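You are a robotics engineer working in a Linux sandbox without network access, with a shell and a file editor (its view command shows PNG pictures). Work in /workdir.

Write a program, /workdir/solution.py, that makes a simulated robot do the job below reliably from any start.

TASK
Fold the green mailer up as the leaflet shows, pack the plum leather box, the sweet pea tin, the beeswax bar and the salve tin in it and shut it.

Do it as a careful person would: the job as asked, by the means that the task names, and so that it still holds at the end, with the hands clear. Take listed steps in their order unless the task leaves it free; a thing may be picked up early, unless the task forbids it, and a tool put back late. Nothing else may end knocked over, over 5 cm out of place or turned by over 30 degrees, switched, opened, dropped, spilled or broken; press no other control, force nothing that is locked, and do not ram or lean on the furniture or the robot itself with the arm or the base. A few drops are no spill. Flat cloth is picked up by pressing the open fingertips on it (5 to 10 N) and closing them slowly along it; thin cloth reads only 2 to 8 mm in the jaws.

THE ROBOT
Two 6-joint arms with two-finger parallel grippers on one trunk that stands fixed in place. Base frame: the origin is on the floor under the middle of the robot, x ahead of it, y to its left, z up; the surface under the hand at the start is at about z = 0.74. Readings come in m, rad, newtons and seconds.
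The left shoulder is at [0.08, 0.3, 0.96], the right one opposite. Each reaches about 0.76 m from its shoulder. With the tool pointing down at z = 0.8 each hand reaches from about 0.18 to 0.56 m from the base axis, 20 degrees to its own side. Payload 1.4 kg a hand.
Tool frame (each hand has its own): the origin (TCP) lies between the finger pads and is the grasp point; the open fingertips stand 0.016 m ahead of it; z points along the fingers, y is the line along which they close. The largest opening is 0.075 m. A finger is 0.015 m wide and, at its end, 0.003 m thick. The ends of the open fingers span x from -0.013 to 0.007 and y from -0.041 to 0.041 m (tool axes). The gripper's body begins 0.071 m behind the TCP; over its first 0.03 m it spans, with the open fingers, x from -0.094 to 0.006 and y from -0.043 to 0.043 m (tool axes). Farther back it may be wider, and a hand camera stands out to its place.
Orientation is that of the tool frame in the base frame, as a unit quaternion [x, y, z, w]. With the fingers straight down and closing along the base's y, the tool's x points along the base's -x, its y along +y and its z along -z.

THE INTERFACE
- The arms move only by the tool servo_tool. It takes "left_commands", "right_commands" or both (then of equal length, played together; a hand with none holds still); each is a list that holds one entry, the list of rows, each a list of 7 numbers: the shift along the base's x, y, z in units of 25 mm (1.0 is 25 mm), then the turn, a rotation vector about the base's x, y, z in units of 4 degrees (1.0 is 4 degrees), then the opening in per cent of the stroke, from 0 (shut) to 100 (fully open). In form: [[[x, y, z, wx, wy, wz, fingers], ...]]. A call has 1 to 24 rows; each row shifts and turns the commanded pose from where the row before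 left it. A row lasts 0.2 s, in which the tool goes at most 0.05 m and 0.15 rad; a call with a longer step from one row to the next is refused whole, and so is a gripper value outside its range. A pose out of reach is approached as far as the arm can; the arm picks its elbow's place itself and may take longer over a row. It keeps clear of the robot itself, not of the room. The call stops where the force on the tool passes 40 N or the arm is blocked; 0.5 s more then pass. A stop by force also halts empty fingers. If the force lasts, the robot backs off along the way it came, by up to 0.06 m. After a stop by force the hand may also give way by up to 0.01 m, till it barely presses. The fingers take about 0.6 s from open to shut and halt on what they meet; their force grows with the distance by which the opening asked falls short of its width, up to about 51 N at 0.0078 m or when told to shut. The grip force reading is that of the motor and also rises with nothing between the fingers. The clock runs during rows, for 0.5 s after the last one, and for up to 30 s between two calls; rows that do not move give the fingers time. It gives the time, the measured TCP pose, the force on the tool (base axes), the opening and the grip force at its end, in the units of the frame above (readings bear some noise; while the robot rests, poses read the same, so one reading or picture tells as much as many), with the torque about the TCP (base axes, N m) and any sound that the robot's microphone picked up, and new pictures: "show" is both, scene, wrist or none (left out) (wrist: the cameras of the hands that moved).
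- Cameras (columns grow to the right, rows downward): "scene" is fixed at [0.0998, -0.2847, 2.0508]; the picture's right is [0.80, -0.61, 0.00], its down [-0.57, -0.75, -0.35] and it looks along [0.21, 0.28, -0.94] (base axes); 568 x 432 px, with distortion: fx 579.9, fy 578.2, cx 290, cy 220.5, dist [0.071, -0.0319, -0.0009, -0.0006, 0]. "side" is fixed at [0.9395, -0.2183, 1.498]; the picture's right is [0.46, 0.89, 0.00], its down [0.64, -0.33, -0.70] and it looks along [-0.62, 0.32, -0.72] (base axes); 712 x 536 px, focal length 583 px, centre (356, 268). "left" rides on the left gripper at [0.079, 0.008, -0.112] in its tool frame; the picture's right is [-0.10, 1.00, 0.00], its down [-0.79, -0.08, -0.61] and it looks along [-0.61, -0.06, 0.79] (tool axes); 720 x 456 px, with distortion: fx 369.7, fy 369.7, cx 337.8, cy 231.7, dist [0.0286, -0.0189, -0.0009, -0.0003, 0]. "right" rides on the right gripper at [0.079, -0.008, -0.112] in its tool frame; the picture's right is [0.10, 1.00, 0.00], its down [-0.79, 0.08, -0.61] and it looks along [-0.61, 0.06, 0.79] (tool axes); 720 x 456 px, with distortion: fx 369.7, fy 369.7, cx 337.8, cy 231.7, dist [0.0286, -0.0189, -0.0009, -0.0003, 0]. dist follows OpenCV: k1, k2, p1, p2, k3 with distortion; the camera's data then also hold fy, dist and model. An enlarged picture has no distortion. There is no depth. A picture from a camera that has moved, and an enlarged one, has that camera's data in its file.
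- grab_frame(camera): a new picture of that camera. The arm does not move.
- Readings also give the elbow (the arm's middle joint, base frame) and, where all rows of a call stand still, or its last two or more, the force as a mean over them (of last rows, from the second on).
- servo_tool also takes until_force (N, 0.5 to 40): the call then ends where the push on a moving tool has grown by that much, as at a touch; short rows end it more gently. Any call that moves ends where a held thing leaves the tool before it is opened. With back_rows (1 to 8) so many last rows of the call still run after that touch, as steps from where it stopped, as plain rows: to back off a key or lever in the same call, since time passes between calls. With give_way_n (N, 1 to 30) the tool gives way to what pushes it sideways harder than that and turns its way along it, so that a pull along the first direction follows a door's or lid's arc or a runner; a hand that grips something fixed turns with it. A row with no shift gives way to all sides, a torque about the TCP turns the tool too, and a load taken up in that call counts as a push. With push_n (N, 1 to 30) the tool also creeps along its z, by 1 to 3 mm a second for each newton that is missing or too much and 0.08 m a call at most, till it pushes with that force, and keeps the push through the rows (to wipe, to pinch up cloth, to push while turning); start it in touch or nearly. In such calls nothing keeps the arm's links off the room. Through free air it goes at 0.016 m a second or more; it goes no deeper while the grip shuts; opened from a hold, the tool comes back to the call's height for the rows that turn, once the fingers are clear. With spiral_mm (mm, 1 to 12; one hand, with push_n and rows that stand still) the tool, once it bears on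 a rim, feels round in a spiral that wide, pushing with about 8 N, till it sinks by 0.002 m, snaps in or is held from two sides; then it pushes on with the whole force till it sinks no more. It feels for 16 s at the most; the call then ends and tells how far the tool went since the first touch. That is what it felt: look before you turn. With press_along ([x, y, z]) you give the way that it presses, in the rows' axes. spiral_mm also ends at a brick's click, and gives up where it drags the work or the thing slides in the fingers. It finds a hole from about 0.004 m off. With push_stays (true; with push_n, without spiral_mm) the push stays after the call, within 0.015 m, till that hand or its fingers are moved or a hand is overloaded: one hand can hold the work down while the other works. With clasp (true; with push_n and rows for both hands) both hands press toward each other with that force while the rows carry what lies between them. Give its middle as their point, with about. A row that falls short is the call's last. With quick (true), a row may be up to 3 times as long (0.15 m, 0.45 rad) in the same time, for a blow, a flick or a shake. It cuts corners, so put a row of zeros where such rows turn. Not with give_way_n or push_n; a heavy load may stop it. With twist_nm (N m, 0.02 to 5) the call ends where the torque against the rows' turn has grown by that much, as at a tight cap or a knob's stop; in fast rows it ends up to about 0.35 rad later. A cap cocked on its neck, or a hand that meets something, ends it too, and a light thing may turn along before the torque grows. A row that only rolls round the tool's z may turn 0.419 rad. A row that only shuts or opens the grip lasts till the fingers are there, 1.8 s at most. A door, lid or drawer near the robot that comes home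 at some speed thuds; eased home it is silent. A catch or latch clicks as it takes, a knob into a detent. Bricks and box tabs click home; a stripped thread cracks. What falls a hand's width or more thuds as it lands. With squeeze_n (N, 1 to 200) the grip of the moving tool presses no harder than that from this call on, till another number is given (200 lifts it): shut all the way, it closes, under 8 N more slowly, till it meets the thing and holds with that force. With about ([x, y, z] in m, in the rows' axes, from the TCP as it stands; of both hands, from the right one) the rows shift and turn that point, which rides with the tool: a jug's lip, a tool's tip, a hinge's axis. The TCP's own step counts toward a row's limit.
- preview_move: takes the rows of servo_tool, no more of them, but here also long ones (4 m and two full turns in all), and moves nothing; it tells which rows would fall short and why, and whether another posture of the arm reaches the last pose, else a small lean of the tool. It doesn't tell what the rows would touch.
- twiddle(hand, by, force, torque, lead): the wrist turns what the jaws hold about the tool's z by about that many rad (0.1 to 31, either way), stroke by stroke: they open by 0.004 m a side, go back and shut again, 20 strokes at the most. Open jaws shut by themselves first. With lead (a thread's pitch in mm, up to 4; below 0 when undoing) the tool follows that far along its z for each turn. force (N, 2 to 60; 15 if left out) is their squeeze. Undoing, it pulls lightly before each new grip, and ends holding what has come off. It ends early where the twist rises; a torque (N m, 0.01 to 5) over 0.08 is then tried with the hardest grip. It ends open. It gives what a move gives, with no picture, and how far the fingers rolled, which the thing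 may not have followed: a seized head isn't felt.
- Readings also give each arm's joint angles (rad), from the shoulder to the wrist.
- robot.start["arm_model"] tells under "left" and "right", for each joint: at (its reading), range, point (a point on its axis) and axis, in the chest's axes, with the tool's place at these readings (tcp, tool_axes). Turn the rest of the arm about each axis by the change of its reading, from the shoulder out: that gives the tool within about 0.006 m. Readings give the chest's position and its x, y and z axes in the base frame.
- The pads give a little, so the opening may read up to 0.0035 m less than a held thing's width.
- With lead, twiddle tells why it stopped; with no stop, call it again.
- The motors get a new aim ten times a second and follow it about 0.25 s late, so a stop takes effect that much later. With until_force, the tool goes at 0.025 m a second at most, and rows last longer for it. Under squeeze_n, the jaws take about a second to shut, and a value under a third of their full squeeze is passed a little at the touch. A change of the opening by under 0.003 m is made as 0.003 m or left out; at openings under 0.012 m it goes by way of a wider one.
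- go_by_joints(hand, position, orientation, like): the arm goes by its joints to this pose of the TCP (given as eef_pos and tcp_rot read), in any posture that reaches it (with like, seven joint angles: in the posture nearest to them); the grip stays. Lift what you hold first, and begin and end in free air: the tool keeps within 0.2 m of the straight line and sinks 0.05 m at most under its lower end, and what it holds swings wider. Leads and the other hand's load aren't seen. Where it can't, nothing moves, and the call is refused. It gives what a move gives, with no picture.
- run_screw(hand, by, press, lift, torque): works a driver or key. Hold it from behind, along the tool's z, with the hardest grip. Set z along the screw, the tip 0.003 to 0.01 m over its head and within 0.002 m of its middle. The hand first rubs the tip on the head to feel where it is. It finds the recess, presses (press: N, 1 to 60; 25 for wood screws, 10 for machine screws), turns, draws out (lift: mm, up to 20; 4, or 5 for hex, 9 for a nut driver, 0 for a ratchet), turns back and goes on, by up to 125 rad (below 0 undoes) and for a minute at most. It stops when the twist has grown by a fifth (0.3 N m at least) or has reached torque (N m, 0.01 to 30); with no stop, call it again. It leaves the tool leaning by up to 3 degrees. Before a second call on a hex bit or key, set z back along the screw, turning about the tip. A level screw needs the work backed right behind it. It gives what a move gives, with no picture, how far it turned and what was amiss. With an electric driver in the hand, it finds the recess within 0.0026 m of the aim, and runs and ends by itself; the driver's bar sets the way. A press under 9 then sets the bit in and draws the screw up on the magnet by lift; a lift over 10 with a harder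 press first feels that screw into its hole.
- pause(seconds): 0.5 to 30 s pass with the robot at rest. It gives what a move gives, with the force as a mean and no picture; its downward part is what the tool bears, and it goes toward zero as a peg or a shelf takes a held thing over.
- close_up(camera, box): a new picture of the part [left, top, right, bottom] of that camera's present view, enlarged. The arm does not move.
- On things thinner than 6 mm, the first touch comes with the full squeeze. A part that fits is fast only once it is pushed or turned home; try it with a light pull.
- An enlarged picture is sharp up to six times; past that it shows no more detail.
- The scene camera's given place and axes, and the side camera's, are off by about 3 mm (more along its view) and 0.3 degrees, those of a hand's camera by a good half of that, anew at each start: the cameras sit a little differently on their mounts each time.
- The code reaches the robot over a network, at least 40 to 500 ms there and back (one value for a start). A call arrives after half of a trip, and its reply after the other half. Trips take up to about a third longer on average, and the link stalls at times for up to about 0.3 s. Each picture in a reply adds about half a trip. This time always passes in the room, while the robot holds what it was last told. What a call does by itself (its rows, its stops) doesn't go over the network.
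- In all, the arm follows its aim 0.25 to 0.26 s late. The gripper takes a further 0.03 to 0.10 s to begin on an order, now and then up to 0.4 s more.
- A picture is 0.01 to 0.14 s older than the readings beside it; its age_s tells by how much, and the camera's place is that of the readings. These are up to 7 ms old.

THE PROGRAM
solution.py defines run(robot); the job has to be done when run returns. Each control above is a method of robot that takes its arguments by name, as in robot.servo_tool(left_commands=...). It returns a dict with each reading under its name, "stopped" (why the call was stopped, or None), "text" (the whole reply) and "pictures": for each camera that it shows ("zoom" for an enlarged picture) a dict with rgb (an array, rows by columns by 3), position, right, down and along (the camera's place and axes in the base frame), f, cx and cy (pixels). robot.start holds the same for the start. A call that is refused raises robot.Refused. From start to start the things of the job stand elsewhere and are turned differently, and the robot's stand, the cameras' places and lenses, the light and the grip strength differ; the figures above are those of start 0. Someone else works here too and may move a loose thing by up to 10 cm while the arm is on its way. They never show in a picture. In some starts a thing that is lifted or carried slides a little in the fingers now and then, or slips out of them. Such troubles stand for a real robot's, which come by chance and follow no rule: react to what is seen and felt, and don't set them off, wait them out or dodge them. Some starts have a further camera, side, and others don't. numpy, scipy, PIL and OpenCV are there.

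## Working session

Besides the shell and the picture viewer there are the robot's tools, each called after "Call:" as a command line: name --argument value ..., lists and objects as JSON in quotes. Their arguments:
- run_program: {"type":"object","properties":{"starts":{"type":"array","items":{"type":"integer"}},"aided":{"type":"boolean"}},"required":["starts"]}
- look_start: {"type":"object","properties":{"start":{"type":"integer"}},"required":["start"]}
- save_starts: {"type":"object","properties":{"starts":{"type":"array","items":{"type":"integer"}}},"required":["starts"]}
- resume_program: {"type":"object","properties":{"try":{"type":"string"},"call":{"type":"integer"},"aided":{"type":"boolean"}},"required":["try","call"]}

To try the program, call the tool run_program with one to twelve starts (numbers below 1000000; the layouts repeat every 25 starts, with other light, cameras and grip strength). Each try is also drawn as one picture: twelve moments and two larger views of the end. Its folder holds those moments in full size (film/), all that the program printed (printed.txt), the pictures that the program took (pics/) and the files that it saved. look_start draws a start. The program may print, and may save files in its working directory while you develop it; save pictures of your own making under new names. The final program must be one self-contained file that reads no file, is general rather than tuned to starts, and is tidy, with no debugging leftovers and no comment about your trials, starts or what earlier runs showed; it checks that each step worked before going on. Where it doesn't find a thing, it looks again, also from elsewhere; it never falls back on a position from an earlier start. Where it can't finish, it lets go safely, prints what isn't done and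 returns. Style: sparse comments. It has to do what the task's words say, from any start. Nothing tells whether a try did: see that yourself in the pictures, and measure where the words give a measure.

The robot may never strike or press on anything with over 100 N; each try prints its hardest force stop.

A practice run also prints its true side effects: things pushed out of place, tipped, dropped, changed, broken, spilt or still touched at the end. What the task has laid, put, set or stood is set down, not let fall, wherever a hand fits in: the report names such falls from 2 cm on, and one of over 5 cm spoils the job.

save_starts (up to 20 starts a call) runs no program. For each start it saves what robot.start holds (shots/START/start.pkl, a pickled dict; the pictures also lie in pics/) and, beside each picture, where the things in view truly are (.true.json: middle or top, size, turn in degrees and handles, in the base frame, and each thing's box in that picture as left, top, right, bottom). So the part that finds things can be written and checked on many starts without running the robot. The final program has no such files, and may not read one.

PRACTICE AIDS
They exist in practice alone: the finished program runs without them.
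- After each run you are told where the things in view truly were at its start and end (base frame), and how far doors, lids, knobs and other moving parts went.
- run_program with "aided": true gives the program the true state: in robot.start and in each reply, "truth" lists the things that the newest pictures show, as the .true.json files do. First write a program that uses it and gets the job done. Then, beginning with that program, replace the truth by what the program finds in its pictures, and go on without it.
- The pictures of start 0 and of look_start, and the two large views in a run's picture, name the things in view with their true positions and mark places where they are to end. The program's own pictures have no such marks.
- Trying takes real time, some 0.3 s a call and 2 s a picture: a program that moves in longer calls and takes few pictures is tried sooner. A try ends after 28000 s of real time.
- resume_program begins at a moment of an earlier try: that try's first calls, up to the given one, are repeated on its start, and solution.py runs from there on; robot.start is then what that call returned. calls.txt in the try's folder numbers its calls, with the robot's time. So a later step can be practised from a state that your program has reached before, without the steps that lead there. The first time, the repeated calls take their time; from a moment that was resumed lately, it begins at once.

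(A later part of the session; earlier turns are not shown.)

```bash
cd /workdir; ls; wc -l src/*
```

```text
__pycache__
blank.py
ca.py
cal1.pkl
cal1.py
cal2.py
cal3.pkl
cal3.py
cal4.py
cal5.py
cal6.py
cal7.py
calS.pkl
cf.py
cf2.py
cf3.py
cg.py
d2.py
d3.py
d4.py
d5.py
dev.py
dry.py
dry_a.txt
dry_b.txt
e1.py
e2.py
e3.py
e4.py
e5.py
ex2.py
exp.py
feas.py
feas.txt
feas_a.txt
feas_b.txt
feas_c.txt
feas_d.txt
fl.py
flow.py
geo.py
grip.py
ident.py
kin.py
last.sh
lg.sh
lidsim.py
log.txt
ls_truth.py
mk.sh
mkfinal.py
mont.py
o1
o2
old
p1.py
p2.py
p3.py
p4.py
pics
pk.pkl
pk.py
pk2.py
pk_a.txt
pk_b.txt
plate.py
pool.pkl
pp.py
rl.py
runs
shots
sm.py
solution.py
src
start0
sub.py
t1.py
t1b.py
t2.py
t3.py
t4.py
t5.py
t6.py
t7.py
t8.py
t9.py
util.py
vis.py
   152 src/a_core.py
    90 src/b_model.py
   250 src/c_space.py
   361 src/d_view.py
   104 src/e_items.py
   206 src/e_motion.py
    82 src/f_sight.py
   633 src/g_work.py
   179 src/h_lid.py
   165 src/i_pack.py
   409 src/k_job.py
   121 src/x_base.py
     9 src/z_run.txt
  2761 total
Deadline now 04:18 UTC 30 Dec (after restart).
Run 038: second side: walls stay 87 under first lock, top reaches 98. Pinch at z=38/30 N too weak to slide tabs -> pinch LOW (lean 40, tip z 20), no re-orientation (drags box 10 mm).
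Lid plan: pack; hold by pressing side-wall top (bridge pose, tips y>=101); tuck pre-crease by pinch to ~112 (NOT more: its spring holds the lid); wings push to 160 at s=40,d=38; jaws straddle lid/tuck corner (tau 110 at lid 62), then press.
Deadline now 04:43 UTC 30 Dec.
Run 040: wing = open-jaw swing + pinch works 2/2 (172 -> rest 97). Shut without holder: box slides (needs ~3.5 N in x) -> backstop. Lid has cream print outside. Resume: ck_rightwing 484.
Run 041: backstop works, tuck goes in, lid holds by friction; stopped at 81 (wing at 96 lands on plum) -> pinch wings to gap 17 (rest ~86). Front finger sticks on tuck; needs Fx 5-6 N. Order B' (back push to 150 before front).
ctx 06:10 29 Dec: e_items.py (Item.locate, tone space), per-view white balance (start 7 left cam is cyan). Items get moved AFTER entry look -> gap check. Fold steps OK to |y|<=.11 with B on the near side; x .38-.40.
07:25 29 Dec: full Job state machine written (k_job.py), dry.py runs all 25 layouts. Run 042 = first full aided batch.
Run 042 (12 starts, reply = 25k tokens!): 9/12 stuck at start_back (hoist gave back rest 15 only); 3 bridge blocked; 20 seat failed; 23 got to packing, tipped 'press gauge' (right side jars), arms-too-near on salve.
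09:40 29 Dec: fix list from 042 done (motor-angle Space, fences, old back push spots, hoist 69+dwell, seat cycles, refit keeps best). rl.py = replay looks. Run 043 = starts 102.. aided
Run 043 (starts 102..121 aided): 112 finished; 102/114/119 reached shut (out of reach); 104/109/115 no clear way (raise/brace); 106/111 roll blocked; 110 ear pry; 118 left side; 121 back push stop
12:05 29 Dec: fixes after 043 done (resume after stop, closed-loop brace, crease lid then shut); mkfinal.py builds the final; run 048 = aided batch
```

```bash
cd /workdir; cat src/k_job.py
```

```text
TRIES, SETBACKS = 5, 12
NUDGES = mm((8, 0, 0), (-8, 0, 0), (18, 0, 0), (0, 25, 0), (0, -25, 0))


class Job(Packer):
    """Chooses each step from what is seen of the mailer and the items, so that one that failed is taken again."""

    def __init__(self, robot):
        super().__init__(robot)
        self.goal, self.astray, self.checked, self.stuck = None, False, False, set()

    def find_mailer(self, views):
        belief = self.belief
        belief.set('place', (0.38, 0, 0), belief.first[belief.at['place']])
        if belief.search(views, 0.208, rad(45)) < 0.4:
            return False
        seen, found = sum(belief.fit(views).values())
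        return found > max(40, 0.5 * seen)

    def lookouts(self, turn, lean, height, aside):
        """Clear poses from which the hands' cameras see the blank."""
        middle, space, aims = apply(self.belief.M, (0.03, 0, 0)), self.space(), {}
        for hand, s in SIDE.items():
            R = rot(EZ, -s * rad(turn)) @ DOWN @ rot(EY, rad(lean[0])) @ rot(EX, s * rad(lean[1]))
            wanted = middle + 0.11 * R[:, 0] * (1, 1, 0) + (0, s * aside, height)
            offsets = np.array(list(product(steps(-0.1, 0.1, 0.025), s * steps(0, 0.12, 0.03), (0, 0.03))))
            T = pose(R, wanted + offsets)
            cost = space.cost(hand, T, SPAN, 0.012) + 1e3 * (s * (T[:, 1, 3] - middle[1] / 2) < 0.12)
            aims[hand] = Aim(T[(cost + 100 * np.linalg.norm(offsets, axis=1)).argmin()], SPAN)
            space = space.beside(hand, aims[hand].T, SPAN)
        return aims

    def survey(self):
        """Find the blank and the items, and learn the arms' offsets by looking at the blank from several sides."""
        pictures = {camera: self.call('grab_frame', camera=camera)['pictures'][camera] if self.fixed else picture
                    for camera, picture in self.robot.start['pictures'].items()}
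        self.fixed = {camera: self.view(camera, picture) for camera, picture in pictures.items() if camera not in HANDS}
        views = list(self.fixed.values())
        if not self.find_mailer(views if self.tries['find the mailer'] > 1 else [self.fixed['scene']]):
            aside = self.tries['find the mailer'] % 2 * 0.1 * EY
            self.move({hand: [Aim(shifted(arm.T, 0.03 * EZ)), Aim(shifted(PARKED[hand].T, SIDE[hand] * aside))] for hand, arm in self.arms.items()})
            return
        self.belief.fit([self.view(camera, picture) for camera, picture in pictures.items() if camera != 'scene'])
        self.home, self.edge = self.belief.M[:3, 3], self.outline()[:, 0].min() - 0.015
        for arm in self.arms.values():
            arm.aim = Aim(arm.T, STROKE)
        for lookout in ((100, (10, 10), 0.1, 0.06), (30, (0, -14), 0.13, 0.08), (85, (-12, 0), 0.08, 0.03)):
            self.arrange(self.lookouts(*lookout))
            views += self.look(HANDS)[0]
        for view in views:
            self.belief.aim(view)
        self.seek(views)

    def in_the_way(self, goal):
        room = self.crowding(np.concatenate([apply(T, ITEMS[name].rim) for name, (T, _) in self.things.items()]), goal)
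        return [name for name, part in zip(self.things, np.split(room, len(self.things))) if part.min() < 0.008]

    def choose_place(self):
        """Where to fold: within easy reach, on the table, short of the leaflet and with few items in the way."""
        places = []
        for x, y, turn in product(steps(0.38, 0.42, 0.01), steps(-0.11, 0.11, 0.02), (0, -4, 4)):
            beyond = max(self.edge + 0.119 - x, x - self.home[0] - 0.088, abs(y - self.home[1]) - 0.1, 0)
            cost = ((x - 0.39) / 0.015) ** 2 + (y / 0.06) ** 2 + (turn / 3) ** 2 + (beyond / 0.002) ** 2
            places.append((cost, pose(rot(EZ, rad(55 * y - 3 * np.sign(y) + turn)), (x, y, TABLE_Z))))
        least = min(cost for cost, _ in places)
        places = [(cost + sum(30 if name in self.stuck else 6 for name in self.in_the_way(M)), M) for cost, M in places if cost < least + 12]
        return min(places, key=itemgetter(0))[1]

    def clearing(self, goal):
        for name in self.in_the_way(goal):
            if name not in self.stuck:
                return f'move the {name} aside', lambda: self.clear(name, goal)

    def nearer(self, name):
        """The free hands, the one nearer to this item first."""
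        return sorted((hand for hand in HANDS if not self.grips(hand)), key=lambda hand: -SIDE[hand] * self.things[name][0][1, 3])

    def clear(self, name, goal):
        plan = cheapest((self.plan_fetch(hand, name, goal) for hand in self.nearer(name)), 40)
        if plan:
            self.carry(plan, name)
        else:
            self.stuck.add(name)
            self.goal = self.choose_place()

    def plan_wall(self, hand, wall, angles, goal=None):
        """A hoist of a wall by this hand's ear to one of these angles; on the way, the mailer is dragged to the goal."""
        M, now, plans = self.belief.M, self.belief.angles[wall], []
        for angle in angles:
            states = [{wall: a} for a in steps(now, angle if goal is None else 35, 12)]
            if goal is not None:
                states += [{wall: 35, 'floor': between(M, goal, share)} for share in (0.25, 0.5, 0.75)]
                states += [{wall: a, 'floor': goal} for a in [*steps(35, angle, 12)] + [angle, angle - 15, 34] * (wall == 'back')]
            plans.append(dearer(self.plan_hoist(hand, wall, states), 2 * (angles[0] - angle)))
            if plans[-1] and plans[-1].cost < 25:
                break
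        return cheapest(plans)

    def turn_wall(self, wall, angles, goal=None):
        """Pry one of a wall's ears up, take it by both edges and turn the wall by it."""
        def plans():
            for hand in sorted(HANDS, key=lambda hand: -SIDE[hand] * self.belief.M[1, 3]):
                plan, ear = self.plan_wall(hand, wall, angles, goal), f'{hand} {wall} ear'
                if plan and self.belief.angles[ear] < 9:
                    plan = dearer(self.plan_pry(hand, wall), plan.cost + 15)
                yield dearer(plan, 20 * self.tries[ear] + 25 * (wall == 'front' and SIDE[hand] * self.belief.M[1, 3] < 0))

        plan = best_plan(plans(), f'{wall} wall', 30)
        hand, ear = plan.hand, f'{plan.hand} {wall} ear'
        self.tries[ear] += 1
        if self.belief.angles[ear] < 9:
            self.pry(plan, ear)
            self.creased(ear, 40)
            self.review(ear)
            if self.belief.angles[ear] < 9:
                self.watch_for_items(apply(self.belief.poses()[ear], PANELS[ear].spots.mean(0)))
                raise Failure('the ear did not rise')
            plan = best_plan([self.plan_wall(hand, wall, angles, goal)], 'ear')
        self.hoist(plan)
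        return ear, max(state[wall] for state in plan.states)

    def watch_for_items(self, point):
        """See whether an item has been put where a finger was to go."""
        views = [*map(self.grab, HANDS), *self.zooms(point, 0.14)]
        for name, (T, _) in list(self.things.items()):
            if np.linalg.norm(T[:3, 3] - point) < 0.2:
                self.spot(name, views, pose(p=(*point[:2], T[2, 3])), 0.1, SURE)

    def start_back(self):
        ear, angle = self.turn_wall('back', (69, 65, 55, 45), self.goal)
        self.let_go()
        self.belief.put(self.goal, 0.006)
        self.creased('back', angle - 10)
        self.review('back', ear)

    def plan_back(self, hand, along, across):
        """The shut fingers reach in under a wing, which gives a little, and lead the lid over."""
        wing, angles = f'{hand} wing', [*steps(min(self.belief.angles['back'], 100) - 1, 118, 12), 124, 128, 131, 140, 150]
        spots = [mm(np.interp(a, (50, 85, 118, 124, 131), (along, 200, 180, 160, 121)), SIDE[hand] * np.interp(a, (50, 90, 131), (across, 102, 70)), 0)
                 for a in angles]
        states = [{'back': a, wing: max(self.belief.angles[wing], np.interp(a, (23, 33, 60, 90), (5, 10, 10, 0)))} for a in angles]
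        return self.plan_push(hand, ('back', wing, 'lid', 'tuck'), spots, states, SIDES[OTHER[hand]][::2], 16, self.under_wing)

    def fold_back(self):
        """Fold the back wall far over, so that it springs back to upright."""
        low = self.belief.angles['back'] < 40
        plans = (dearer(self.plan_back(hand, *spot), extra + 40 * low * self.tries[hand + ' lid push'])
                 for *spot, extra in ((200, 112, 0), (185, 107, 15)) for hand in HANDS)
        plan = best_plan(plans, 'lid', 85)
        self.tries[plan.hand + ' lid push'] += 1
        self.push(plan)
        self.review('back', 'lid', 'left back ear', 'right back ear', f'{plan.hand} wing')

    def start_front(self):
        M, self.astray = self.belief.M, False
        goal = shifted(M, (0.385 - M[0, 3]) * EX) if M[0, 3] < 0.373 else None
        ear, angle = self.turn_wall('front', (55, 48, 41), goal)
        if goal is not None:
            self.belief.put(goal, 0.006)
        self.belief.set('front', rad(angle - 4), rad(6))
        self.review('front', ear)

    def stand_front(self):
        hands = [hand for hand in HANDS if not self.grips(hand)]
        self.grip_front(best_plan((dearer(self.plan_grip(hand), self.belief.angles[f'{hand} front ear']) for hand in hands), 'front wall'))
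        self.belief.loosen('place', (0.006, 0.006, 0.03))
        self.review(None, 'left front ear', 'right front ear')

    def fold_ear(self, hand, wall):
        ear = f'{hand} {wall} ear'
        states = [{ear: a} for a in steps(self.belief.angles[ear] - 1, 158, 15)]
        spots = [mm(x, SIDE[hand] * y, 0) for x, y in {'front': ((-104, 150), (-112, 155), (-95, 145)), 'back': ((93, 150), (104, 155), (88, 142))}[wall]]
        self.push(best_plan((self.plan_push(hand, (ear,), spot, states) for spot in spots), ear, 50))
        self.review(ear, wall)

    def raise_back(self, hand):
        states = [{'back': a} for a in steps(self.belief.angles['back'] - 3, 95, 8)]
        spots = [mm(x, SIDE[hand] * y, 0) for x, y in ((200, 104), (230, 104), (175, 104), (250, 85))]
        self.push(best_plan((self.plan_push(hand, (f'{hand} wing', 'lid'), spot, states) for spot in spots), 'lid', 25))
        self.review('back', 'lid')

    def brace(self, hand):
        self.bridge(best_plan([self.plan_bridge(hand)], 'ears'))
        self.review()
        for _ in range(2):
            front, back = itemgetter('front', 'back')(self.belief.angles)
            if front > 86.3 and 86.8 < back < 90.2:
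                break
            self.draw_walls(*np.clip((88 - front, 88.5 - back), -4, 6))
            self.review()

    def lift_side(self, hand):
        (outer, *others), tries = SIDES[hand], self.tries[f'lift the {hand} side']
        self.pry(best_plan([self.plan_flap(hand, *((6, 3), (6, 0), (4.5, 5))[(tries - 1) % 3])], 'side'), outer)
        self.creased(outer, 56)
        self.review(outer, *others)
        if self.belief.angles[outer] < 12:
            self.watch_for_items(apply(self.belief.M, (0, 0.27 * SIDE[hand], 0)))

    def fold_side(self, hand):
        self.roll_side(best_plan([self.plan_side(hand)], 'side'))
        if self.holding == hand:
            self.review(None, 'front', 'back')
        else:
            self.belief.loosen('place', (0.004, 0.004, 0.02))
            self.look(folds=SIDES[hand])

    def shift_box(self, goal):
        if self.grip not in ('front', 'side'):
            self.grip_side(next(hand for hand in HANDS if SIDES[hand][0] in self.belief.locked))
        self.slide(goal)

    def nudge_box(self):
        self.astray = False
        self.shift_box(shifted(self.goal, NUDGES[(self.tries['shift the mailer'] - 1) % len(NUDGES)]))

    def centre_box(self):
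        """Slide the box to the middle, as far as the items beside it allow."""
        self.goal = BOX_PLACE
        for share in (1, 0.75, 0.5, 0.25):
            goal = between(self.belief.M, BOX_PLACE, share)
            if all(abs(T[1, 3] - goal[1, 3]) > 0.21 or (goal - self.belief.M)[1, 3] * T[1, 3] < 0
                   for name, (T, _) in self.things.items() if name not in self.packed):
                shift, turn = distance(self.belief.M, goal)
                return self.shift_box(goal) if shift > 0.012 or turn > rad(4) else None

    def packing_plans(self, names):
        """Plans that pack an item, then those that bring one nearer, then those that pack one with the farther hand."""
        for planner, extra, which in ((self.plan_pack, 0, 0), (self.plan_fetch, 25, 0), (self.plan_pack, 0, 1)):
            for name in names:
                plan = dearer(planner(self.nearer(name)[which], name), extra + 40 * bool(extra) * self.tries['fetch ' + name])
                if plan:
                    plan.item = name
                    yield plan
                    if plan.cost < 30 + extra:
                        return

    def pack(self):
        """Carry an item; where no hand can get at one, slide the box away from it."""
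        self.let_go()
        names, M = [name for name in ITEMS if name not in self.packed], self.belief.M
        plan = cheapest(self.packing_plans(names), 0)
        if plan:
            self.tries['fetch ' + plan.item] += not plan.boxed
            self.checked = False
            return self.carry(plan, plan.item)
        T = inv(M) @ self.things[names[0]][0]
        if np.all(np.abs(T[:2, 3]) < (0.06, 0.1)):
            self.packed[names[0]] = T
        else:
            self.shift_box(shifted(M, -0.04 * np.sign(T[1, 3]) * EY))

    def check_contents(self):
        self.arrange(PARKED)
        views, _ = self.look()
        unseen = [name for name in ITEMS if not self.spot(name, views, self.things[name][0], 0.03, LIKELY)]
        views = self.tiles() if unseen else ()
        for name in unseen:
            self.spot(name, views, pose(p=(0.45, 0, TABLE_Z + ITEMS[name].half[2])), (0.3, 0.53), SURE + 0.03)
        self.checked = True

    def crease_tuck(self):
        hand = HANDS[1 - self.tries['fold the tuck'] % 2]
        self.grip_side(OTHER[hand])
        self.fold_tuck(best_plan((self.plan_tuck(hand, *angles) for angles in ((110, -13), (102, -15), (96, -20))), 'tuck', 15))
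        self.review('tuck', 'lid')

    def crease_wing(self, hand):
        self.grip_side(OTHER[hand])
        self.fold_wing(best_plan([self.plan_wing(hand)], 'wing'), 0.019 - 0.003 * self.tries[f'fold the {hand} wing'])
        self.review(f'{hand} wing', 'lid')

    def shut_lid(self):
        if self.grip != 'back':
            self.let_go()
            self.backstop(best_plan((dearer(self.plan_backstop(hand), 10 * self.tries[hand + ' backstop']) for hand in HANDS), 'back wall', 0))
            self.tries[self.holding + ' backstop'] += 1
        self.shut(best_plan((self.plan_shut(OTHER[self.holding], slope) for slope in (15, 25, 35)), 'lid', 0))
        self.belief.set('lid', rad(75), rad(20))
        self.belief.set('tuck', rad(100), rad(15))
        self.review('lid')
        if self.belief.angles['lid'] < 66:
            self.belief.set('tuck', rad(56), rad(15))
            self.review('tuck', 'lid')

    def press_lid(self):
        self.press(best_plan((self.plan_press(hand) for hand in HANDS if not self.grips(hand)), 'lid'), 8 + 4 * self.tries['press the lid home'])
        self.belief.set('lid', rad(88), rad(5))
        self.belief.set('tuck', rad(92), rad(5))
        self.review('lid')

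    def stand_back(self):
        self.arrange(PARKED)
        self.review('lid', 'tuck')

    def folding(self):
        angles, locked = self.belief.angles, len(self.belief.locked)
        if self.grip == 'front' and angles['front'] < 75 or self.grip == 'ears' and min(angles['front'], angles['back']) < 84:
            return 'take a new hold', lambda: (self.let_go(), self.review('front', 'back'))
        if not locked and self.grip not in ('front', 'ears'):
            if angles['front'] > 30 and (self.grip or not self.astray):
                return 'stand the front wall up', self.stand_front
            self.goal = self.choose_place() if self.goal is None else self.goal
            shift, turn = distance(self.belief.M, self.goal)
            again = shift > 0.016 or turn > rad(7) or angles['back'] < 20
            if angles['back'] < 10 or angles['back'] < 40 and again and self.tries['start the back wall'] < 2 + self.tries['fold the back wall']:
                return self.clearing(self.goal) or ('start the back wall', self.start_back)
            if angles['back'] < 80 - 8 * self.tries['fold the back wall']:
                return 'fold the back wall', self.fold_back
            return self.clearing(self.belief.M) or ('start the front wall', self.start_front)
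        if self.astray and self.grip != 'ears':
            return 'shift the mailer', self.nudge_box
        if locked == 6:
            return None
        if not self.grip:
            return 'hold the box', lambda: self.grip_side(next(hand for hand in HANDS if SIDES[hand][0] in self.belief.locked))
        hand = OTHER[self.holding]
        for wall in ('front', 'back'):
            if angles[f'{hand} {wall} ear'] < 76 - 6 * self.tries[f'fold the {hand} {wall} ear']:
                return f'fold the {hand} {wall} ear', lambda: self.fold_ear(hand, wall)
        if self.grip == 'front':
            if angles['back'] < 68:
                return 'raise the back wall', lambda: self.raise_back(hand)
            return 'brace the walls', lambda: self.brace(hand)
        if angles[f'{hand} outer'] < 12:
            return self.clearing(self.belief.M) or (f'lift the {hand} side', lambda: self.lift_side(hand))
        return f'fold the {hand} side', lambda: self.fold_side(hand)

    def packing(self):
        if not self.tries['centre the box']:
            return 'centre the box', self.centre_box
        if len(self.packed) < len(ITEMS):
            return f'pack item {len(self.packed) + 1} of {len(ITEMS)}', self.pack
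        if not self.checked:
            return 'check the contents', self.check_contents
        if not self.tries['centre the packed box']:
            return 'centre the packed box', self.centre_box

    def closing(self):
        angles = self.belief.angles
        lid = angles['lid'] + angles['back'] - 90
        if lid < 25:
            if angles['tuck'] < 48 - 6 * self.tries['fold the tuck']:
                return 'fold the tuck', self.crease_tuck
            for hand in sorted(HANDS, key=self.grips):
                if angles[f'{hand} wing'] < 77:
                    return f'fold the {hand} wing', lambda: self.crease_wing(hand)
        if lid < 66:
            return 'shut the lid', self.shut_lid
        if lid < 88 - self.tries['press the lid home'] or not self.tries['press the lid home']:
            return 'press the lid home', self.press_lid
        if self.holding or any(distance(arm.aim.T, PARKED[hand].T)[0] > 0.02 for hand, arm in self.arms.items()):
            return 'take the hands away', self.stand_back

    def next_step(self):
        if self.home is None:
            return 'find the mailer', self.survey
        for name in ITEMS:
            if name not in self.things:
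                return f'find the {name}', self.seek
        return self.folding() or self.packing() or self.closing()

    def withdraw(self, hand):
        """Take a hand off whatever it may touch."""
        aim, other = self.arms[hand].aim, self.arms[OTHER[hand]].aim
        if aim.gap < 0.005 and self.arms[hand].gap > 0.002:
            self.move({hand: [Aim(aim.T, min(self.arms[hand].gap + 0.02, STROKE), rows=3)]}, squeeze_n=200)
        gap, space = self.arms[hand].aim.gap, self.space().beside(OTHER[hand], other.T, other.gap, other.push)
        if aim.push.any() or space.cost(hand, aim.T[None], gap, 0.006)[0] > 30:
            self.move({hand: [Aim(aim.T), Aim(self.way_off(hand, aim.T, gap, space))]}, 0.012)

    def recover(self, failure):
        self.cargo.clear()
        stalled = isinstance(failure, NoPlan)
        if any(self.belief.doubt(fold) > rad(12) for fold in FOLDS):
            self.review()
        if self.holding and (self.grip not in ('front', 'ears', 'side') or stalled and self.grip == 'ears' or not self.arms[self.holding].aim.push.any()):
            self.let_go()
        for hand in HANDS:
            if hand != self.holding:
                self.withdraw(hand)
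        self.astray |= stalled
        self.belief.loosen('place', (0.004, 0.004, 0.02))
        self.review(None, *set(FOLDS) - self.belief.locked)

    def give_up(self):
        for step in (self.let_go, *(partial(self.withdraw, hand) for hand in HANDS), partial(self.arrange, PARKED)):
            with suppress(Exception):
                step()

    def work(self):
        """Returns the step that could not be done, or None."""
        setbacks = 0
        for what, step in iter(self.next_step, None):
            setbacks += self.tries[what] > 0
            self.tries[what] += 1
            if self.tries[what] > TRIES or setbacks > SETBACKS:
                self.give_up()
                return what
            self.announce(what)
            try:
                step()
            except Exception as failure:
                print(f'Could not {what} at this try: {failure}')
                self.trouble(failure)
                with suppress(Exception):
                    self.recover(failure)
```

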